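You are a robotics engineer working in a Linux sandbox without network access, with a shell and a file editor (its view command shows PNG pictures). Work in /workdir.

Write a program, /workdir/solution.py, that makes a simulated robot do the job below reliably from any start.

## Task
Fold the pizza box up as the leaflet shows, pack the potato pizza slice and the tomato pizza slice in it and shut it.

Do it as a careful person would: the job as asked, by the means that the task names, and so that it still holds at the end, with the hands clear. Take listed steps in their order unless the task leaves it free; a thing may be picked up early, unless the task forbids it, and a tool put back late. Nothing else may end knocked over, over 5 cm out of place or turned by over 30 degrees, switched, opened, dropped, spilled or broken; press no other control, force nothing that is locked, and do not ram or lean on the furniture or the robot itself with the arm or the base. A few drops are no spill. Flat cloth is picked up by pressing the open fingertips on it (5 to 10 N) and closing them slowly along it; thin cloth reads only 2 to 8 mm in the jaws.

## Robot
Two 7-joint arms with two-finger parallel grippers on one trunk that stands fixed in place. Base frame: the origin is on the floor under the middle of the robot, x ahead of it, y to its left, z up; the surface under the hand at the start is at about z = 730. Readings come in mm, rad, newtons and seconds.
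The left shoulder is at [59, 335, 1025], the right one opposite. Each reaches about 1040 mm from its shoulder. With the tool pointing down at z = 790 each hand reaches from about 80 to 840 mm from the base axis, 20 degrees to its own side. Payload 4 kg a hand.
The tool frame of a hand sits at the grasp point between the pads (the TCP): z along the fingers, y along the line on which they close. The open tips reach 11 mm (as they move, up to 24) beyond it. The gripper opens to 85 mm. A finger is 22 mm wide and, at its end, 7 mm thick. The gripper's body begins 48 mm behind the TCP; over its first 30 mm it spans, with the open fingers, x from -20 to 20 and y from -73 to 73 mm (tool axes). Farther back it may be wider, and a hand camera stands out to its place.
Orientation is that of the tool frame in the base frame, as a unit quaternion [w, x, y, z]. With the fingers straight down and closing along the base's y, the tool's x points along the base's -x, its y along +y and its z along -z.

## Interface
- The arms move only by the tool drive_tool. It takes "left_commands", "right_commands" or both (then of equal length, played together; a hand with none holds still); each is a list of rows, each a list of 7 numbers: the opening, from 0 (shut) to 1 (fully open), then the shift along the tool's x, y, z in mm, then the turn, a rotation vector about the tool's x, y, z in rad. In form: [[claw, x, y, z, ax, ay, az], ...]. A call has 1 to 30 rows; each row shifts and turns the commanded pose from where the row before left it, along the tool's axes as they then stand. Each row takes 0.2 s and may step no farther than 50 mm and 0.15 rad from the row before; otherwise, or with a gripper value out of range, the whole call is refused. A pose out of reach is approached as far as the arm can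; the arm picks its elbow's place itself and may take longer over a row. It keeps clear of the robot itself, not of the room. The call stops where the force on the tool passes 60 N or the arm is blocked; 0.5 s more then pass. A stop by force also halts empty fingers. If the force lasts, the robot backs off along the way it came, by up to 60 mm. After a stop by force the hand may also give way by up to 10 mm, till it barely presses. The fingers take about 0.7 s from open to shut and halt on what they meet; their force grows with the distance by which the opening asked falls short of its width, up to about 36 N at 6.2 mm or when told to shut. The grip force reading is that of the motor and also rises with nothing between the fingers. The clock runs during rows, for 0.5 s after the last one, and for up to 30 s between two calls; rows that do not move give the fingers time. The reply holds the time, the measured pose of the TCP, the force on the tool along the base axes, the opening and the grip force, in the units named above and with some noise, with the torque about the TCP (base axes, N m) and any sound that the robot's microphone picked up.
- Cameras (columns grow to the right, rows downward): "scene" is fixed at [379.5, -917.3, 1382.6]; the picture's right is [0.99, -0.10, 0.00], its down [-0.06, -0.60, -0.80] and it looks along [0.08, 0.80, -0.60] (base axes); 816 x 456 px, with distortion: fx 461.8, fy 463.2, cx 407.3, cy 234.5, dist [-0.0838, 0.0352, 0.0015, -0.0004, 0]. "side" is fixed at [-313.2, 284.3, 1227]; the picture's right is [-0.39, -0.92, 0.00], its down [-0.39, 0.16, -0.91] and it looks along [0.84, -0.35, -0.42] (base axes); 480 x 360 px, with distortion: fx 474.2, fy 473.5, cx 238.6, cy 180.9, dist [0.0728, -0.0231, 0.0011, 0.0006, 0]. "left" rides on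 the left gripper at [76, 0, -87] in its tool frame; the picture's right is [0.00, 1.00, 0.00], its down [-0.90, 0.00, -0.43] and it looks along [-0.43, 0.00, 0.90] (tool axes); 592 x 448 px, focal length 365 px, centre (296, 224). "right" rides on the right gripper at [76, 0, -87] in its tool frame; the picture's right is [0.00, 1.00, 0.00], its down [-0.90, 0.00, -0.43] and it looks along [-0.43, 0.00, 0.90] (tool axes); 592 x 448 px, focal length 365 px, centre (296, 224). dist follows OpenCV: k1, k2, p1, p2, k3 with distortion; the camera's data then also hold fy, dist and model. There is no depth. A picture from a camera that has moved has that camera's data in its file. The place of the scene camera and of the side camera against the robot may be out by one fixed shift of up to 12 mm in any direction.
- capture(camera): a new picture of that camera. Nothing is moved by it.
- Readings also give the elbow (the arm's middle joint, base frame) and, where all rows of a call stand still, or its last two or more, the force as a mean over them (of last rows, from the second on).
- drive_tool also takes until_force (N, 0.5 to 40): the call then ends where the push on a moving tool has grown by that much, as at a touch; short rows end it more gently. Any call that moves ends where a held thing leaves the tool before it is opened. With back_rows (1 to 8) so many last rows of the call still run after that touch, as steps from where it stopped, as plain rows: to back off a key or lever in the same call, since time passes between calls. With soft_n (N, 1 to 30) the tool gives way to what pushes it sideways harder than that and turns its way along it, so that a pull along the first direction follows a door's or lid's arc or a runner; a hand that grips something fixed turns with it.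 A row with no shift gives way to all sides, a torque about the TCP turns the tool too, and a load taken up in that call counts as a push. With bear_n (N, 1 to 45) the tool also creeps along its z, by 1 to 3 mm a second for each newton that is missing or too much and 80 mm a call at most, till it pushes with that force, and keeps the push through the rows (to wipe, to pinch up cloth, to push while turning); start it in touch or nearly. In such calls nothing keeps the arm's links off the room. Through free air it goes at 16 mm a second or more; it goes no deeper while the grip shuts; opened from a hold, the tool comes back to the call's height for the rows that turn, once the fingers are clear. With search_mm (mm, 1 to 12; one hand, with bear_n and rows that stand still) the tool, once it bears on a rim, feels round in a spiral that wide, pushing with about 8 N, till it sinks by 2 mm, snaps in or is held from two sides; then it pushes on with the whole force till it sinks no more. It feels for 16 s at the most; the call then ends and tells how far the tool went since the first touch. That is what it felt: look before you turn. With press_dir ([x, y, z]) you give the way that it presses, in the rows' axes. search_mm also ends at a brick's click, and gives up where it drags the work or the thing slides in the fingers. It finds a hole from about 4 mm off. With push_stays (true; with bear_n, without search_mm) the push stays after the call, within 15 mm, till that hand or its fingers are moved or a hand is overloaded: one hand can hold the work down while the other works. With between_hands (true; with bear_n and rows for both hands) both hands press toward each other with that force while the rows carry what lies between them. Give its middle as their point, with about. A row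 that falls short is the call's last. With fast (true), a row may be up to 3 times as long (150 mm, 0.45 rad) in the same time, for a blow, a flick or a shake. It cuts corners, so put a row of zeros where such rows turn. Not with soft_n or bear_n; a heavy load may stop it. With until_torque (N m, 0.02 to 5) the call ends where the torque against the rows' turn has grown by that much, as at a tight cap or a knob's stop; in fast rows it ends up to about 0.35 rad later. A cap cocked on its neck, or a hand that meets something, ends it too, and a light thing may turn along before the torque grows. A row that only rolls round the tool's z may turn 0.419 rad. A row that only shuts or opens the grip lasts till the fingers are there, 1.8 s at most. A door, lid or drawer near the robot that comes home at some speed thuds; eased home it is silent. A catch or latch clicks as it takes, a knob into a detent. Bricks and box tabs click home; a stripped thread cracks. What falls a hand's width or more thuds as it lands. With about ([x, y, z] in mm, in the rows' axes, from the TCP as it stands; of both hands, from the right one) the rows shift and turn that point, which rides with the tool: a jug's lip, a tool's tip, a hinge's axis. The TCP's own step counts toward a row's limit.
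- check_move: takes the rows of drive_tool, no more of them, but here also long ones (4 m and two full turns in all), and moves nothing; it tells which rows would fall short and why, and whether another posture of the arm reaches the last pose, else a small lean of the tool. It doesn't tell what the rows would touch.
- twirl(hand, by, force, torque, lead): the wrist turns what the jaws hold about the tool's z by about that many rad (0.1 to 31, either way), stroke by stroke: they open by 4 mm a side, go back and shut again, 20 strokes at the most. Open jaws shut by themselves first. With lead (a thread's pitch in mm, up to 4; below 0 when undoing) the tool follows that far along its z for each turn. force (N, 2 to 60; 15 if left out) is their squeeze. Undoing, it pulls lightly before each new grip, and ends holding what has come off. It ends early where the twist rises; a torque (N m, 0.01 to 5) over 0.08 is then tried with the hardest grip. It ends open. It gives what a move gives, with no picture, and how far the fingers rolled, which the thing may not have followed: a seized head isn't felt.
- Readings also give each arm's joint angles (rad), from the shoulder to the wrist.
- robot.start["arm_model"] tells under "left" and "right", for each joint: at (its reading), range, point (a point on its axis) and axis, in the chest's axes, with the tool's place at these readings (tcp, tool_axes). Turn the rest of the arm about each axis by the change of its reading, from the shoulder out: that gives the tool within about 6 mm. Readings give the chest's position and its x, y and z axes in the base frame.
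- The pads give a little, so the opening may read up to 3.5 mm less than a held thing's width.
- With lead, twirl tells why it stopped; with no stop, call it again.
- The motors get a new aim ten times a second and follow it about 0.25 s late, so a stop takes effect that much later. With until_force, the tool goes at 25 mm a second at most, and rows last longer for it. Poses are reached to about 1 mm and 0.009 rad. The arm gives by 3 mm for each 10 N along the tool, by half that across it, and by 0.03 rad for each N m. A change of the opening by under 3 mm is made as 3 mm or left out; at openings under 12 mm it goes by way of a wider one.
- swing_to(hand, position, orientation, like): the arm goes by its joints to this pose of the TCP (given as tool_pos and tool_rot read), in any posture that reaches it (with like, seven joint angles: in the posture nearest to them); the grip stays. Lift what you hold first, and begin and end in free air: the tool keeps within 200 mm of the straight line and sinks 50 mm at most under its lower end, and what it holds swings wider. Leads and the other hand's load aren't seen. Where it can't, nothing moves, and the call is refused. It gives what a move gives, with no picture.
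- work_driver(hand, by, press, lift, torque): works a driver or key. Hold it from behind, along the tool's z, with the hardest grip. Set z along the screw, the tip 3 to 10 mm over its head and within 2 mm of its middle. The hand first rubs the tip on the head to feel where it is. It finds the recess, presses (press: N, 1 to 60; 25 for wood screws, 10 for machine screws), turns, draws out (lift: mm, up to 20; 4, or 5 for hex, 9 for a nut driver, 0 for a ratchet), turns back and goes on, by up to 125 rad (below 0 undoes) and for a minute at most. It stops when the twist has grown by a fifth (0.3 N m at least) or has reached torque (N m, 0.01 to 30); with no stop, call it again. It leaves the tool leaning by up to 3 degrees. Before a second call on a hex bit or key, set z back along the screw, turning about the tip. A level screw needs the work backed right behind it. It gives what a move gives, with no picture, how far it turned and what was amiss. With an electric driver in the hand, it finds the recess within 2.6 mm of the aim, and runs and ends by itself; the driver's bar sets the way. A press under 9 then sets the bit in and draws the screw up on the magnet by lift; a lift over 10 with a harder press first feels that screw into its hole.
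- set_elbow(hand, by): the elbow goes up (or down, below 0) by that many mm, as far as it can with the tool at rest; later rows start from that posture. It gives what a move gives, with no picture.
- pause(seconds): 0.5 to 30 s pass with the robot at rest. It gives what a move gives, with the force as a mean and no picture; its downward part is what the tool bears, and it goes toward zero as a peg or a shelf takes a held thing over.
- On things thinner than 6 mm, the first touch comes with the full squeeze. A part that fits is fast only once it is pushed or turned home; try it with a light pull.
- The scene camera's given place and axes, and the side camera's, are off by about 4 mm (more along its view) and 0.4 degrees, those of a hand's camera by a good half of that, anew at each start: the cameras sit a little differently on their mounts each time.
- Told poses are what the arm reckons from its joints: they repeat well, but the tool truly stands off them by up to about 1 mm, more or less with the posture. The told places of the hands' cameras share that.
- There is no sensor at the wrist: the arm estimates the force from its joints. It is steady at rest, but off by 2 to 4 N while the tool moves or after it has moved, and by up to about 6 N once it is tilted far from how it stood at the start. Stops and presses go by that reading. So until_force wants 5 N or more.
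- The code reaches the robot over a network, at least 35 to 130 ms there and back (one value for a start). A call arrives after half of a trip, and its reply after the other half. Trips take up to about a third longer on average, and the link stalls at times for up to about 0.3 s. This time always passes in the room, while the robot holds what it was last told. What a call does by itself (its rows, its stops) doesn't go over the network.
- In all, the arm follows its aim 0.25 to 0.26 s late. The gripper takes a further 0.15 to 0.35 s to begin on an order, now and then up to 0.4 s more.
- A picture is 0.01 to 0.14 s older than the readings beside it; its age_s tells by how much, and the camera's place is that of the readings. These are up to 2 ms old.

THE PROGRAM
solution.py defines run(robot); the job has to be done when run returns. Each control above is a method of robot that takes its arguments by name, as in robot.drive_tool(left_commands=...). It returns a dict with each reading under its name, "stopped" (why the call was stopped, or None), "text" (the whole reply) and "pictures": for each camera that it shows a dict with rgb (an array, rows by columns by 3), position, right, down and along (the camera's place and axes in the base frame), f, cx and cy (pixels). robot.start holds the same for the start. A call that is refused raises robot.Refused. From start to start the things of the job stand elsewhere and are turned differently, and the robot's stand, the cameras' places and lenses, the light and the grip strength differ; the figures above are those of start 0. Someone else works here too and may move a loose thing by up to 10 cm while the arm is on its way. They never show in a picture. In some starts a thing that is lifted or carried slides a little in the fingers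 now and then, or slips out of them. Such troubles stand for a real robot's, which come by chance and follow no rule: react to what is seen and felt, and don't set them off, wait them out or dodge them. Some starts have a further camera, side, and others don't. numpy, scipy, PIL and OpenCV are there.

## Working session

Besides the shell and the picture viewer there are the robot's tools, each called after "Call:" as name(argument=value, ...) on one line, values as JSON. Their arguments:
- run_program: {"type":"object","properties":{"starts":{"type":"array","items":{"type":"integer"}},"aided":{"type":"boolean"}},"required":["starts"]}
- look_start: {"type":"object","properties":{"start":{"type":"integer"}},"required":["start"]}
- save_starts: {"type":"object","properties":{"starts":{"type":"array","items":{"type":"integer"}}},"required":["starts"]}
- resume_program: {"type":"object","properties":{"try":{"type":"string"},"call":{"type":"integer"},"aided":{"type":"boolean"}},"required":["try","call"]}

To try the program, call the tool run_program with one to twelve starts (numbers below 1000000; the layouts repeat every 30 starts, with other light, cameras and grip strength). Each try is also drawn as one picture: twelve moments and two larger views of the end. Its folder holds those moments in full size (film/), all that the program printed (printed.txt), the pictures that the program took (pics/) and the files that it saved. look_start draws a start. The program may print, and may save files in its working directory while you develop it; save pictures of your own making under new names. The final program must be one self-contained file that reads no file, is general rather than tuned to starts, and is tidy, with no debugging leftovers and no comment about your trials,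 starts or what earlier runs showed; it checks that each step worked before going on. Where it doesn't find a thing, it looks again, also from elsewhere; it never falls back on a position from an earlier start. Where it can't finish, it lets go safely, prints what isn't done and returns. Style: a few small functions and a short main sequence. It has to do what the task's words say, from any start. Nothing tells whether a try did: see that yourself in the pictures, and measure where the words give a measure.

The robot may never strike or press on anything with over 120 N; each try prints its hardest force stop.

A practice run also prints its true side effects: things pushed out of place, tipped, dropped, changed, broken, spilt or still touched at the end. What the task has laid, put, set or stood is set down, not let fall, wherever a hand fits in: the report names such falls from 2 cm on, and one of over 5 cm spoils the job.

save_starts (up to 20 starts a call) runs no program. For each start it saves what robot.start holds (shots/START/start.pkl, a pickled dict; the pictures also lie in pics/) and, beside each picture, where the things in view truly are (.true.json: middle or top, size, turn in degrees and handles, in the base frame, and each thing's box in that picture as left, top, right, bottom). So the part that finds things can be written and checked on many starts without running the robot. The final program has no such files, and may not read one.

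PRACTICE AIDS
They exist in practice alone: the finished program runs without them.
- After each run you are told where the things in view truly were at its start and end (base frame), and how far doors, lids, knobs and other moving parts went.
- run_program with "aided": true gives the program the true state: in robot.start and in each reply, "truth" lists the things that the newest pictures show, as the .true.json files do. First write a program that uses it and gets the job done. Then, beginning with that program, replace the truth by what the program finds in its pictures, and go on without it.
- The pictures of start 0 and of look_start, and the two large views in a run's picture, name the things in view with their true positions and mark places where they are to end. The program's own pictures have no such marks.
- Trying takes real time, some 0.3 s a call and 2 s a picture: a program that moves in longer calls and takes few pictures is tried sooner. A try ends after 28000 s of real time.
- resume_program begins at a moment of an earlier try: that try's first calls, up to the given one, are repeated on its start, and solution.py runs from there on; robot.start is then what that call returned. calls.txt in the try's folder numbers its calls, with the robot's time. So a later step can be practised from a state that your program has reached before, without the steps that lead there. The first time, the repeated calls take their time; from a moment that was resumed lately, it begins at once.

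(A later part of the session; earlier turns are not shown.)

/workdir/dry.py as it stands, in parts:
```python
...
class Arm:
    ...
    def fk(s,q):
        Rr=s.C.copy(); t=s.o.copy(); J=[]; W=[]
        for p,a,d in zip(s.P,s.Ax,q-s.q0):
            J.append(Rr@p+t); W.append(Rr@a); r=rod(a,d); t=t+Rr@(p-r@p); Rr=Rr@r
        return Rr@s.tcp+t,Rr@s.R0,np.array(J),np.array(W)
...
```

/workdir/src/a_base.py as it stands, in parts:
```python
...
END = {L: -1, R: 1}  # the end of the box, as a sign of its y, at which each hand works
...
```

Call:
run_program(starts=[6,17,0,3], aided=true)

```text
start 6: the program ran to its end; ended at 113 s after 368 calls; force stops 0; side effects: none; picture: runs/041_start6/film.png
truly, at the start (base frame, mm): pizza box middle [377.0, -134.0, 731.0], turned 169.0 degrees; potato pizza slice middle [356.0, 158.0, 754.0], turned 47.0 degrees; pizza box inside top [377.0, -135.0, 733.0], turned 169.0 degrees; tomato pizza slice middle [420.0, 221.0, 754.0], turned 42.0 degrees; pizza box leaflet middle [698.0, -151.0, 863.0], turned -83.0 degrees; pizza box left side middle [487.0, -154.0, 731.0], turned to 0.0 degrees (shut 90.0, open 0.0); pizza box left front ear middle [508.0, -39.0, 731.0], turned to -0.0 degrees (shut 90.0, open 0.0); pizza box left back ear middle [465.0, -269.0, 731.0], turned to 0.0 degrees (shut 90.0, open 0.0); pizza box front wall middle [399.0, -19.0, 731.0], turned to -0.0 degrees (shut 90.0, open 0.0); pizza box wall top middle [404.0, 9.0, 731.0], turned to -0.0 degrees (shut 90.0, open 0.0); pizza box back wall middle [355.0, -248.0, 731.0], turned to -0.0 degrees (shut 90.0, open 0.0); small serving board middle [388.0, 189.0, 736.0], turned 45.0 degrees; pizza box inner wall middle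 [409.0, 36.0, 731.0], turned to 0.0 degrees (shut 90.0, open 0.0); pizza box left lid wing middle [434.0, -380.0, 731.0], turned to 0.0 degrees (shut 90.0, open 0.0); pizza box right side middle [267.0, -113.0, 731.0], turned to 0.0 degrees (shut 90.0, open 0.0); pizza box right front ear middle [289.0, 3.0, 731.0], turned to -0.0 degrees (shut 90.0, open 0.0)
truly, at the end (base frame, mm): pizza box middle [377.0, -134.0, 731.0], turned 169.0 degrees; potato pizza slice middle [356.0, 158.0, 754.0], turned 47.0 degrees; pizza box inside top [377.0, -135.0, 733.0], turned 169.0 degrees; tomato pizza slice middle [420.0, 221.0, 754.0], turned 42.0 degrees; pizza box left side middle [487.0, -154.0, 731.0], turned to 0.0 degrees (shut 90.0, open 0.0); pizza box left back ear middle [465.0, -269.0, 731.0], turned to 0.0 degrees (shut 90.0, open 0.0); pizza box inner wall middle [409.0, 36.0, 731.0], turned to 0.0 degrees (shut 90.0, open 0.0); pizza box left front ear middle [508.0, -39.0, 731.0], turned to -0.0 degrees (shut 90.0, open 0.0); pizza box back wall middle [355.0, -248.0, 731.0], turned to -0.0 degrees (shut 90.0, open 0.0); pizza box wall top middle [404.0, 9.0, 731.0], turned to -0.0 degrees (shut 90.0, open 0.0); pizza box leaflet middle [698.0, -151.0, 863.0], turned -83.0 degrees; pizza box front wall middle [399.0, -19.0, 731.0], turned to -0.0 degrees (shut 90.0, open 0.0); small serving board middle [388.0, 189.0, 736.0], turned 45.0 degrees; pizza box right side middle [267.0, -113.0, 731.0], turned to 0.0 degrees (shut 90.0, open 0.0); pizza box left lid wing middle [434.0, -380.0, 731.0], turned to 0.0 degrees (shut 90.0, open 0.0); pizza box right back ear middle [246.0, -227.0, 731.0], turned to 0.0 degrees (shut 90.0, open 0.0)
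truly, parts that move: pizza box left side turns from 90 (shut) to 0 (open) degrees: 0 at the start, 0 to 0 on the way, 0 at the end; pizza box left front ear turns from 90 (shut) to 0 (open) degrees: -0 at the start, -0 to -0 on the way, -0 at the end; pizza box left back ear turns from 90 (shut) to 0 (open) degrees: 0 at the start, 0 to 0 on the way, 0 at the end; pizza box front wall turns from 90 (shut) to 0 (open) degrees: -0 at the start, -0 to -0 on the way, -0 at the end; pizza box wall top turns from 90 (shut) to 0 (open) degrees: -0 at the start, -0 to -0 on the way, -0 at the end; pizza box back wall turns from 90 (shut) to 0 (open) degrees: -0 at the start, -0 to -0 on the way, -0 at the end; pizza box inner wall turns from 90 (shut) to 0 (open) degrees: 0 at the start, 0 to 0 on the way, 0 at the end; pizza box left lid wing turns from 90 (shut) to 0 (open) degrees: 0 at the start, 0 to 0 on the way, 0 at the end

start 17: the program ran to its end; ended at 134 s after 367 calls; force stops 0; side effects: none; picture: runs/041_start17/film.png
truly, at the start (base frame, mm): pizza box middle [422.0, -81.0, 731.0], turned 165.0 degrees; potato pizza slice middle [474.0, 309.0, 754.0], turned -158.0 degrees; pizza box inside top [422.0, -83.0, 733.0], turned 165.0 degrees; tomato pizza slice middle [390.0, 278.0, 754.0], turned -163.0 degrees; small serving board middle [432.0, 293.0, 736.0], turned -160.0 degrees; pizza box left side middle [530.0, -110.0, 731.0], turned to 0.0 degrees (shut 90.0, open 0.0); pizza box back wall middle [392.0, -194.0, 731.0], turned to -0.0 degrees (shut 90.0, open 0.0); pizza box front wall middle [452.0, 32.0, 731.0], turned to -0.0 degrees (shut 90.0, open 0.0); pizza box leaflet middle [703.0, -110.0, 863.0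], turned -86.0 degrees; pizza box left back ear middle [500.0, -222.0, 731.0], turned to 0.0 degrees (shut 90.0, open 0.0); pizza box right side middle [314.0, -53.0, 731.0], turned to 0.0 degrees (shut 90.0, open 0.0); pizza box left front ear middle [560.0, 4.0, 731.0], turned to -0.0 degrees (shut 90.0, open 0.0); pizza box wall top middle [459.0, 59.0, 731.0], turned to -0.0 degrees (shut 90.0, open 0.0); pizza box inner wall middle [466.0, 86.0, 731.0], turned to 0.0 degrees (shut 90.0, open 0.0); pizza box right back ear middle [285.0, -165.0, 731.0], turned to 0.0 degrees (shut 90.0, open 0.0); pizza box right front ear middle [344.0, 61.0, 731.0], turned to -0.0 degrees (shut 90.0, open 0.0)
truly, at the end (base frame, mm): pizza box middle [422.0, -81.0, 731.0], turned 165.0 degrees; potato pizza slice middle [474.0, 309.0, 754.0], turned -158.0 degrees; pizza box inside top [422.0, -83.0, 733.0], turned 165.0 degrees; tomato pizza slice middle [390.0, 278.0, 754.0], turned -163.0 degrees; pizza box inner wall middle [466.0, 86.0, 731.0], turned to 0.0 degrees (shut 90.0, open 0.0); pizza box wall top middle [459.0, 59.0, 731.0], turned to -0.0 degrees (shut 90.0, open 0.0); pizza box left back ear middle [500.0, -222.0, 731.0], turned to 0.0 degrees (shut 90.0, open 0.0); pizza box front wall middle [452.0, 32.0, 731.0], turned to -0.0 degrees (shut 90.0, open 0.0); pizza box leaflet middle [703.0, -110.0, 863.0], turned -86.0 degrees; pizza box back wall middle [392.0, -194.0, 731.0], turned to -0.0 degrees (shut 90.0, open 0.0); pizza box left side middle [530.0, -110.0, 731.0], turned to 0.0 degrees (shut 90.0, open 0.0); pizza box left front ear middle [560.0, 4.0, 731.0], turned to -0.0 degrees (shut 90.0, open 0.0); pizza box right front ear middle [344.0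, 61.0, 731.0], turned to -0.0 degrees (shut 90.0, open 0.0); pizza box left lid wing middle [461.0, -331.0, 731.0], turned to 0.0 degrees (shut 90.0, open 0.0); pizza box lid middle [364.0, -302.0, 731.0], turned to 0.0 degrees (shut 90.0, open 0.0); pizza box right back ear middle [285.0, -165.0, 731.0], turned to 0.0 degrees (shut 90.0, open 0.0)
truly, parts that move: pizza box left side turns from 90 (shut) to 0 (open) degrees: 0 at the start, 0 to 0 on the way, 0 at the end; pizza box back wall turns from 90 (shut) to 0 (open) degrees: -0 at the start, -0 to -0 on the way, -0 at the end; pizza box front wall turns from 90 (shut) to 0 (open) degrees: -0 at the start, -0 to -0 on the way, -0 at the end; pizza box left back ear turns from 90 (shut) to 0 (open) degrees: 0 at the start, 0 to 0 on the way, 0 at the end; pizza box right side turns from 90 (shut) to 0 (open) degrees: 0 at the start, 0 to 0 on the way, 0 at the end; pizza box left front ear turns from 90 (shut) to 0 (open) degrees: -0 at the start, -0 to -0 on the way, -0 at the end; pizza box wall top turns from 90 (shut) to 0 (open) degrees: -0 at the start, -0 to -0 on the way, -0 at the end; pizza box inner wall turns from 90 (shut) to 0 (open) degrees: 0 at the start, 0 to 0 on the way, 0 at the end

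start 0: the program ran to its end; ended at 132 s after 367 calls; force stops 0; side effects: none; picture: runs/041_start0/film.png
truly, at the start (base frame, mm): pizza box middle [398.0, -179.0, 731.0], turned -149.0 degrees; potato pizza slice middle [396.0, 178.0, 754.0], turned -45.0 degrees; pizza box inside top [399.0, -180.0, 733.0], turned -149.0 degrees; tomato pizza slice middle [457.0, 112.0, 754.0], turned -50.0 degrees; pizza box left back ear middle [554.0, -220.0, 731.0], turned to 0.0 degrees (shut 90.0, open 0.0); pizza box back wall middle [459.0, -278.0, 731.0], turned to -0.0 degrees (shut 90.0, open 0.0); small serving board middle [427.0, 145.0, 736.0], turned -47.0 degrees; pizza box left side middle [494.0, -121.0, 731.0], turned to 0.0 degrees (shut 90.0, open 0.0); pizza box leaflet middle [751.0, -258.0, 863.0], turned -73.0 degrees; pizza box left lid wing middle [605.0, -324.0, 731.0], turned to 0.0 degrees (shut 90.0, open 0.0); pizza box lid middle [517.0, -374.0, 731.0], turned to 0.0 degrees (shut 90.0, open 0.0); pizza box right back ear middle [363.0, -336.0, 731.0], turned to 0.0 degrees (shut 90.0, open 0.0); pizza box right side middle [303.0, -237.0, 731.0], turned to 0.0 degrees (shut 90.0, open 0.0); pizza box left front ear middle [432.0, -20.0, 731.0], turned to -0.0 degrees (shut 90.0, open 0.0); pizza box front wall middle [337.0, -79.0, 731.0], turned to -0.0 degrees (shut 90.0, open 0.0); pizza box right lid wing middle [432.0, -429.0, 731.0], turned to 0.0 degrees (shut 90.0, open 0.0)
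truly, at the end (base frame, mm): pizza box middle [398.0, -179.0, 731.0], turned -149.0 degrees; potato pizza slice middle [396.0, 178.0, 754.0], turned -45.0 degrees; pizza box inside top [399.0, -180.0, 733.0], turned -149.0 degrees; tomato pizza slice middle [457.0, 112.0, 754.0], turned -50.0 degrees; pizza box left back ear middle [554.0, -220.0, 731.0], turned to 0.0 degrees (shut 90.0, open 0.0); small serving board middle [427.0, 145.0, 736.0], turned -47.0 degrees; pizza box left side middle [494.0, -121.0, 731.0], turned to 0.0 degrees (shut 90.0, open 0.0); pizza box left front ear middle [432.0, -20.0, 731.0], turned to -0.0 degrees (shut 90.0, open 0.0); pizza box leaflet middle [751.0, -258.0, 863.0], turned -73.0 degrees; pizza box back wall middle [459.0, -278.0, 731.0], turned to -0.0 degrees (shut 90.0, open 0.0); pizza box left lid wing middle [605.0, -324.0, 731.0], turned to 0.0 degrees (shut 90.0, open 0.0); pizza box inner wall middle [308.0, -31.0, 731.0], turned to 0.0 degrees (shut 90.0, open 0.0); pizza box wall top middle [323.0, -55.0, 731.0], turned to -0.0 degrees (shut 90.0, open 0.0); pizza box front wall middle [337.0, -79.0, 731.0], turned to -0.0 degrees (shut 90.0, open 0.0); pizza box lid middle [517.0, -374.0, 731.0], turned to 0.0 degrees (shut 90.0, open 0.0); pizza box right back ear middle [363.0, -336.0, 731.0], turned to 0.0 degrees (shut 90.0, open 0.0)
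truly, parts that move: pizza box left back ear turns from 90 (shut) to 0 (open) degrees: 0 at the start, 0 to 0 on the way, 0 at the end; pizza box back wall turns from 90 (shut) to 0 (open) degrees: -0 at the start, -0 to -0 on the way, -0 at the end; pizza box left side turns from 90 (shut) to 0 (open) degrees: 0 at the start, 0 to 0 on the way, 0 at the end; pizza box left lid wing turns from 90 (shut) to 0 (open) degrees: 0 at the start, 0 to 0 on the way, 0 at the end; pizza box lid turns from 90 (shut) to 0 (open) degrees: 0 at the start, 0 to 0 on the way, 0 at the end; pizza box right back ear turns from 90 (shut) to 0 (open) degrees: 0 at the start, 0 to 0 on the way, 0 at the end; pizza box right side turns from 90 (shut) to 0 (open) degrees: 0 at the start, 0 to 0 on the way, 0 at the end; pizza box left front ear turns from 90 (shut) to 0 (open) degrees: -0 at the start, -0 to -0 on the way, -0 at the end

start 3: the program ran to its end; ended at 132 s after 369 calls; force stops 0; side effects: none; picture: runs/041_start3/film.png
truly, at the start (base frame, mm): pizza box middle [418.0, -243.0, 731.0], turned -167.0 degrees; potato pizza slice middle [481.0, 109.0, 754.0], turned 98.0 degrees; pizza box inside top [419.0, -244.0, 733.0], turned -167.0 degrees; tomato pizza slice middle [471.0, 198.0, 754.0], turned 93.0 degrees; pizza box left side middle [527.0, -218.0, 731.0], turned to 0.0 degrees (shut 90.0, open 0.0); pizza box left back ear middle [553.0, -331.0, 731.0], turned to 0.0 degrees (shut 90.0, open 0.0); pizza box back wall middle [444.0, -356.0, 731.0], turned to -0.0 degrees (shut 90.0, open 0.0); pizza box left front ear middle [501.0, -103.0, 731.0], turned to -0.0 degrees (shut 90.0, open 0.0); pizza box front wall middle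 [393.0, -129.0, 731.0], turned to -0.0 degrees (shut 90.0, open 0.0); pizza box right side middle [310.0, -267.0, 731.0], turned to 0.0 degrees (shut 90.0, open 0.0); pizza box wall top middle [387.0, -101.0, 731.0], turned to -0.0 degrees (shut 90.0, open 0.0); small serving board middle [476.0, 154.0, 736.0], turned 96.0 degrees; pizza box right back ear middle [335.0, -380.0, 731.0], turned to 0.0 degrees (shut 90.0, open 0.0); pizza box inner wall middle [380.0, -74.0, 731.0], turned to 0.0 degrees (shut 90.0, open 0.0); pizza box left lid wing middle [568.0, -446.0, 731.0], turned to 0.0 degrees (shut 90.0, open 0.0); pizza box lid middle [469.0, -465.0, 731.0], turned to 0.0 degrees (shut 90.0, open 0.0)
truly, at the end (base frame, mm): pizza box middle [418.0, -243.0, 731.0], turned -167.0 degrees; potato pizza slice middle [481.0, 109.0, 754.0], turned 98.0 degrees; pizza box inside top [419.0, -244.0, 733.0], turned -167.0 degrees; tomato pizza slice middle [471.0, 198.0, 754.0], turned 93.0 degrees; pizza box front wall middle [393.0, -129.0, 731.0], turned to -0.0 degrees (shut 90.0, open 0.0); pizza box wall top middle [387.0, -101.0, 731.0], turned to -0.0 degrees (shut 90.0, open 0.0); pizza box inner wall middle [380.0, -74.0, 731.0], turned to 0.0 degrees (shut 90.0, open 0.0); small serving board middle [476.0, 154.0, 736.0], turned 96.0 degrees; pizza box left front ear middle [501.0, -103.0, 731.0], turned to -0.0 degrees (shut 90.0, open 0.0); pizza box right front ear middle [284.0, -153.0, 731.0], turned to -0.0 degrees (shut 90.0, open 0.0); pizza box left side middle [527.0, -218.0, 731.0], turned to 0.0 degrees (shut 90.0, open 0.0); pizza box right side middle [310.0, -267.0, 731.0], turned to 0.0 degrees (shut 90.0, open 0.0); pizza box back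 wall middle [444.0, -356.0, 731.0], turned to -0.0 degrees (shut 90.0, open 0.0); pizza box left back ear middle [553.0, -331.0, 731.0], turned to 0.0 degrees (shut 90.0, open 0.0); pizza box right back ear middle [335.0, -380.0, 731.0], turned to 0.0 degrees (shut 90.0, open 0.0); pizza box leaflet middle [834.0, -166.0, 863.0], turned -85.0 degrees
truly, parts that move: pizza box left side turns from 90 (shut) to 0 (open) degrees: 0 at the start, 0 to 0 on the way, 0 at the end; pizza box left back ear turns from 90 (shut) to 0 (open) degrees: 0 at the start, 0 to 0 on the way, 0 at the end; pizza box back wall turns from 90 (shut) to 0 (open) degrees: -0 at the start, -0 to -0 on the way, -0 at the end; pizza box left front ear turns from 90 (shut) to 0 (open) degrees: -0 at the start, -0 to -0 on the way, -0 at the end; pizza box front wall turns from 90 (shut) to 0 (open) degrees: -0 at the start, -0 to -0 on the way, -0 at the end; pizza box right side turns from 90 (shut) to 0 (open) degrees: 0 at the start, 0 to 0 on the way, 0 at the end; pizza box wall top turns from 90 (shut) to 0 (open) degrees: -0 at the start, -0 to -0 on the way, -0 at the end; pizza box right back ear turns from 90 (shut) to 0 (open) degrees: 0 at the start, 0 to 0 on the way, 0 at the end
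```

```bash
cd /workdir && for s in 6 17 0 3; do head -5 runs/041_start$s/log.txt; tail -1 runs/041_start$s/log.txt; done; python3 - <<'E'
import pickle,re,glob
res={}
for f in glob.glob('runs/041*/res.pkl'): res.update(pickle.load(open(f,'rb')))
from collections import Counter
print(Counter(re.sub(r'\d+(\.\d+)?','N',t)[:260] for t,_ in res.values()).most_common(6))
E
```

```text
[2.421, -0.829, 1.452, 1.604, 0.824, 1.635, 2.187] [0.04, 0.578, -0.572, 1.401, 0.316, 1.255, 2.505]
left 8.7 [-0.098, 0.307, -0.611, 1.442, 0.176, 1.45, 2.628] [450.2, 190.3, 1080.0]
right 12.6 [-0.555, 0.382, -1.091, 1.487, 0.333, 1.475, 2.606] [449.9, -250.3, 1080.0]
[0.887, 0.422, 0.304, 1.302, -0.124, 1.435, -2.164] [-0.166, 0.168, -0.227, 1.653, 0.042, 1.326, -1.637]
165 360 -320 56
165 480 -40 432
[2.421, -0.822, 1.45, 1.593, 0.817, 1.644, 2.192] [0.237, 0.408, -0.464, 1.426, 0.183, 1.351, 2.435]
left 8.2 [-0.086, 0.302, -0.595, 1.443, 0.169, 1.449, 2.635] [450.0, 189.7, 1080.2]
right 12.6 [-0.55, 0.382, -1.087, 1.485, 0.337, 1.478, 2.604] [449.8, -250.2, 1080.1]
[0.89, 0.419, 0.312, 1.314, -0.129, 1.422, -2.161] [-0.222, 0.169, -0.293, 1.656, 0.052, 1.321, -1.66]
180 360 -320 64
180 480 -40 437
[-0.11, 0.478, -0.653, 1.388, 0.29, 1.372, 2.595] [-0.405, 0.564, -1.086, 1.456, 0.501, 1.417, 2.452]
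left 3.0 [-0.11, 0.305, -0.627, 1.445, 0.178, 1.447, 2.623] [450.0, 189.7, 1080.3]
right 5.8 [-0.552, 0.384, -1.091, 1.485, 0.339, 1.478, 2.602] [450.0, -250.2, 1080.4]
[0.883, 0.421, 0.297, 1.311, -0.117, 1.426, -2.159] [-0.223, 0.168, -0.293, 1.658, 0.049, 1.319, -1.651]
195 360 -320 53
195 480 -40 432
[-0.068, 0.36, -0.742, 1.517, 0.246, 1.36, 2.449] [-0.417, 0.492, -0.906, 1.613, 0.403, 1.236, 2.574]
left 2.6 [-0.108, 0.305, -0.621, 1.445, 0.176, 1.445, 2.628] [450.4, 190.2, 1080.5]
right 5.2 [-0.55, 0.382, -1.089, 1.487, 0.34, 1.475, 2.601] [449.9, -250.3, 1080.3]
[0.883, 0.426, 0.302, 1.306, -0.124, 1.431, -2.161] [-0.166, 0.166, -0.225, 1.656, 0.037, 1.325, -1.639]
150 360 -320 56
150 480 -40 468
[('every row is in reach', 1134), ('right hand would fall short: row N, N (row N: the arm would meet the other arm; short by N mm and N rad; another posture of the arm reaches the last pose)', 43), ('right hand would fall short: row N, N, N, N, N (row N: joint N at its end (N is at the shoulder); short by N mm and N rad; another posture of the arm reaches the last pose)', 34), ('right hand would fall short: row N, N (row N: joint N at its end (N is at the shoulder); short by N mm and N rad; another posture of the arm reaches the last pose)', 22), ('right hand would fall short: row N (row N: joint N at its end (N is at the shoulder); short by N mm and N rad; another posture of the arm reaches the last pose)', 20), ('right hand would fall short: row N, N, N, N (row N: joint N at its end (N is at the shoulder); short by N mm and N rad; another posture of the arm reaches the last pose)', 16)]
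```

```bash
cd /workdir && python3 - <<'E'
import pickle,re,glob
res={}
for f in glob.glob('runs/041*/res.pkl'): res.update(pickle.load(open(f,'rb')))
rows={}
for (yaw,x,y,n,h),(t,tags) in sorted(res.items()):
    o=rows.setdefault((yaw,x,y),[])
    if t.startswith('every') or 'other arm' in t: continue
    m=re.search(r'short: row ([\d, ]+) \(row (\d+): (.*?); short by ([\d.]+) mm and ([\d.]+)',t)
    if not m: o.append(f'{n}{h[0]}:?'+t[:30]); continue
    rr=[int(a) for a in m.group(1).split(',')]
    j=re.search(r'joint ([\d, ]+)',m.group(3))
    o.append(f"{n}{h[0].upper()}:{tags[rr[0]-1]}x{len(rr)}j{j.group(1).replace(' ','') if j else m.group(3)[:8]}e{float(m.group(4))+200*float(m.group(5)):.0f}")
for k,o in rows.items(): print(*k,*o)
E
```

```text
150 360 -320 eLL:6.0x8j4e47 eRR:3.0x12j4e62 frL:22.4x1j4e11 frR:15.1x5j4e162 s+R:1.0x11j4e22 w+R:1.3x5jthe arm e212
150 360 -250 crR:9.0x1j4e86 eLR:2.0x1j4e98 eRR:3.0x9j4e72 frR:2.0x8j4e9 s+R:4.2x8j4,7e85 shR:3.5x4j4e26 w+R:1.2x7jthe arm e19
150 360 -180 bkR:5.2x6j4e87 crR:8.0x2j4e94 eLR:1.0x2j4e45 eRR:3.0x6j4e52 frR:2.0x7j4e47 shR:3.3x8j4e45 w+R:1.2x9jthe arm e144 w-R:6.0x2j4e67
150 360 -110 bkR:1.1x16j4e151 crR:8.0x2j4e58 eLR:1.0x2j4e31 eRR:3.1x2j4,7e46 flR:4.0x4j4e27 frR:2.0x6j4e33 shR:1.2x11j4e45 w+R:1.2x9jthe arm e109 w-R:6.0x2j4e112
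150 360 -40 bkR:1.1x13j4e176 crR:9.0x1j4e49 flR:4.0x4j4e75 frR:3.0x1j4e49 shR:1.2x11j4e103 w+R:1.3x7j4e93 w-R:6.0x2j4e121
150 420 -320 eLL:6.0x9j4e84 eRR:3.0x3j4e17 frL:22.4x2jthe arm e50 frR:15.1x4j4e104 pkL:2.0x3j4e27 s+R:4.2x4j4,7e38 w+R:4.0x2j4e9
150 420 -250 eLL:6.0x2j4e27 eRR:3.0x3j4e19 frR:15.1x2j4e92 w+R:1.3x5jthe arm e197
150 420 -180 eRR:3.1x1j4,7e39 w+R:1.2x6jthe arm e35
150 420 -110 bkR:5.2x5j4e88 shR:4.6x3j4e38 w+R:1.3x5jthe arm e191 w-R:6.0x1j4e37
150 420 -40 bkR:1.1x13j4e42 flR:4.0x2j4e47 frR:15.1x4jthe arm e13 shR:1.2x4j4e71 w+R:1.3x5j4e141 w-R:6.0x1j4e38
150 480 -320 eLL:6.0x9j4e129 frL:13.2x3j4e7 frR:15.1x1j4e38 pkL:2.0x3j4e64 w+R:4.0x2j4e15
150 480 -250 eLL:6.0x9j4e73 frL:22.4x1j4e31 pkL:2.0x2j4e7 w+R:1.3x5j4,7e126
150 480 -180 eLL:6.0x2j4e25 w+R:1.3x5j4e181
150 480 -110 w+R:1.3x5j4e181
150 480 -40 w+R:1.3x4j4e147
165 360 -320 eRR:3.0x8j4e38 frR:15.1x5j4e137 s+R:1.0x12j4e38
165 360 -250 eRR:3.0x9j4e52 frR:15.1x5j4e149 s+R:1.0x10j4e10 w+R:1.3x8jthe arm e150
165 360 -180 eRR:3.0x5j4e48 frR:15.1x4j4e136 s+R:4.2x5j4,7e51 w+R:1.3x8jthe arm e219
165 360 -110 eRR:3.0x3j4,7e11 frR:15.1x3j4,7e76 w+R:1.2x6jthe arm e47
165 360 -40 bkR:5.2x5j4e65 frR:15.2x3jthe arm e83 shR:4.6x2j4e25 w+R:1.3x5jthe arm e213 w-R:6.0x1j4,7e26
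165 420 -320 eLL:6.0x7j4e42 eRR:3.1x1j4,7e9 frL:22.4x1j4e15 frR:15.1x5j4e85 pkL:2.0x2j4e10 s+R:4.2x5j4e83 w-R:1.3x1j6e26
165 420 -250 eRR:3.1x1j4e54 frR:15.1x4j4e91 s+R:4.2x3j4,7e26
165 420 -180 eRR:3.1x1j4,7e29 frR:15.1x2j4e69 w+R:1.3x5jthe arm e136
165 420 -110 w+R:1.3x5j4e170
165 420 -40 w+R:1.3x5j4e187
165 480 -320 eLL:6.0x9j4e94 frL:22.4x2j4e60 frR:15.1x2j4e32 pkL:2.0x3j4e55 w-R:1.3x2j6e228
165 480 -250 eLL:6.0x5j4e32 frR:15.1x1j4e31
165 480 -180 w+R:4.0x3j4e49
165 480 -110 w+R:1.3x4j4,7e136
165 480 -40 w+R:1.3x4j4,7e152
180 360 -320 eRR:3.1x1j4e45 frR:15.1x5j4e111 s+R:1.0x11j4e32 w-R:1.3x1j6e130
180 360 -250 eRR:3.0x7j4e27 frR:15.1x5j4e130 s+R:1.0x10j4e29
180 360 -180 eRR:3.0x4j4e29 frR:15.1x5j4e123 s+R:4.2x7j4e98
180 360 -110 eRR:3.0x2j4e8 frR:15.1x2j4e92 w+R:1.3x5jthe arm e152
180 360 -40 w+R:1.3x5j4,7e152
180 420 -320 frR:15.1x5j4e59 s+R:4.2x5j4e81 w-R:1.2x4j6e28
180 420 -250 frR:15.1x4j4e72 s+R:4.2x5j4,7e51 w-R:1.3x1j6e119
180 420 -180 frR:15.1x2j4e66
180 420 -110 frR:15.1x1j4e37 w+R:4.0x2j4e9
180 420 -40 w+R:1.3x4j4e57
180 480 -320 eLL:6.0x8j4e43 frL:22.4x1j4e30 frR:15.2x3j4e109 pkL:2.0x3j4e38 w-R:1.2x5j6e121
180 480 -250 frR:15.1x2j4e19 w-R:1.2x5j6e67
180 480 -180 frR:15.1x1j4e12 w-R:1.2x3j6e7
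180 480 -110 w-R:1.3x1j6e114
180 480 -40 w+R:4.0x1j4e11
195 360 -320 frR:15.1x5j4e73 s+R:1.0x10j4e17 w-R:1.2x4j6e15
195 360 -250 frR:15.1x5j4e98 s+R:1.0x10j4e22 w-R:1.3x2j6e177
195 360 -180 eRR:3.1x1j4e29 frR:15.1x5j4e98 s+R:1.0x9j4e3 w-R:1.3x1j6e69
195 360 -110 eRR:3.1x1j4,7e9 frR:15.1x4j4e79 s+R:4.2x4j4,7e38
195 360 -40 frL:1.2x10j4e42 frR:15.1x1j4e44
195 420 -320 bkR:8.1x5j6e39 flR:1.1x2j6e14 frR:15.1x5j4e14 s+R:7.0x1j4e11 shR:1.1x1j6e19 w-R:1.2x5j6e103
195 420 -250 frR:15.1x5j4e40 s+R:4.2x3j4e36 w-R:1.2x5j6e67
195 420 -180 frR:15.1x4j4e45 w-R:1.2x4j6e29
195 420 -110 frR:15.1x2j4e31 w-R:1.3x2j6e228
195 420 -40 w-R:1.3x1j6e180
195 480 -320 bkR:8.1x6j4,6e109 eLL:7.7x3j4e12 flR:1.1x2j6e71 frR:15.2x3j4e42 pkL:2.0x2j4e22 shR:1.1x2j6e86 w-R:1.2x5j6e196
195 480 -250 bkR:8.1x5j6e30 frR:15.2x3j4e48 w-R:1.2x5j6e157
195 480 -180 w-R:1.2x5j6e114
195 480 -110 w-R:1.2x5j6e116
195 480 -40 w-R:1.2x5j6e103
```

```bash
cd /workdir && cat > t.py <<'E'
from dry import *
for n in (8,3):
  st=pickle.load(open(f'shots/{n}/start.pkl','rb'))
  for h in END:
    a=Arm(st,h); p,Rr,J,W=a.fk(a.q0); print(h,J.round(0).tolist(),p, 'se',np.linalg.norm(J[3]-J[1]),'ew',np.linalg.norm(J[5]-J[3]),'wt',np.linalg.norm(p-J[5]),a.rg.tolist())
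import numpy as np
C=np.array([pickle.load(open(f'shots/{n}/start.pkl','rb'))['chest position'] for n in range(30)]); print(C.min(0),C.max(0))
S=np.array([Arm(pickle.load(open(f'shots/{n}/start.pkl','rb')),R).P[0] for n in range(30)]); print(S.min(0),S.max(0))
E
python3 t.py
```

```text
left [[60.0, 330.0, 896.0], [59.0, 335.0, 1025.0], [171.0, 359.0, 1201.0], [281.0, 370.0, 1380.0], [433.0, 246.0, 1309.0], [511.0, 185.0, 1272.0], [511.0, 185.0, 1104.0]] [510.93 185.   962.2 ] se 420.79557755212596 ew 314.4327494526612 wt 309.50001615509103 [[-3.05433, 3.05433], [-2.19911, 2.19911], [-3.05433, 3.05433], [0.03491, 2.53073], [-3.05433, 3.05433], [-2.04204, 2.04204], [-3.05433, 3.05433]]
right [[60.0, -330.0, 896.0], [60.0, -335.0, 1025.0], [175.0, -355.0, 1200.0], [287.0, -364.0, 1378.0], [440.0, -230.0, 1329.0], [519.0, -164.0, 1303.0], [518.0, -164.0, 1136.0]] [ 518.47 -163.49  993.7 ] se 420.7799168244263 ew 314.4851426355222 wt 309.5010985442682 [[-3.05433, 3.05433], [-2.19911, 2.19911], [-3.05433, 3.05433], [0.03491, 2.53073], [-3.05433, 3.05433], [-2.04204, 2.04204], [-3.05433, 3.05433]]
left [[60.0, 330.0, 897.0], [60.0, 335.0, 1025.0], [133.0, 347.0, 1222.0], [203.0, 347.0, 1420.0], [356.0, 212.0, 1379.0], [436.0, 145.0, 1357.0], [436.0, 145.0, 1189.0]] [ 436.4  145.1 1047.1] se 420.82581907482825 ew 314.4336655003723 wt 309.5004038769578 [[-3.05433, 3.05433], [-2.19911, 2.19911], [-3.05433, 3.05433], [0.03491, 2.53073], [-3.05433, 3.05433], [-2.04204, 2.04204], [-3.05433, 3.05433]]
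right [[60.0, -330.0, 897.0], [58.0, -335.0, 1025.0], [146.0, -381.0, 1210.0], [234.0, -416.0, 1398.0], [398.0, -305.0, 1332.0], [482.0, -251.0, 1298.0], [482.0, -251.0, 1130.0]] [ 482.3 -250.6  988. ] se 420.79578182296456 ew 314.4147738259129 wt 309.50008077543373 [[-3.05433, 3.05433], [-2.19911, 2.19911], [-3.05433, 3.05433], [0.03491, 2.53073], [-3.05433, 3.05433], [-2.04204, 2.04204], [-3.05433, 3.05433]]
[  -0.2   -0.2 1024.6] [   0.2    0.2 1025. ]
[  60.  -330.  -128.4] [  60.  -330.  -128.4]
```

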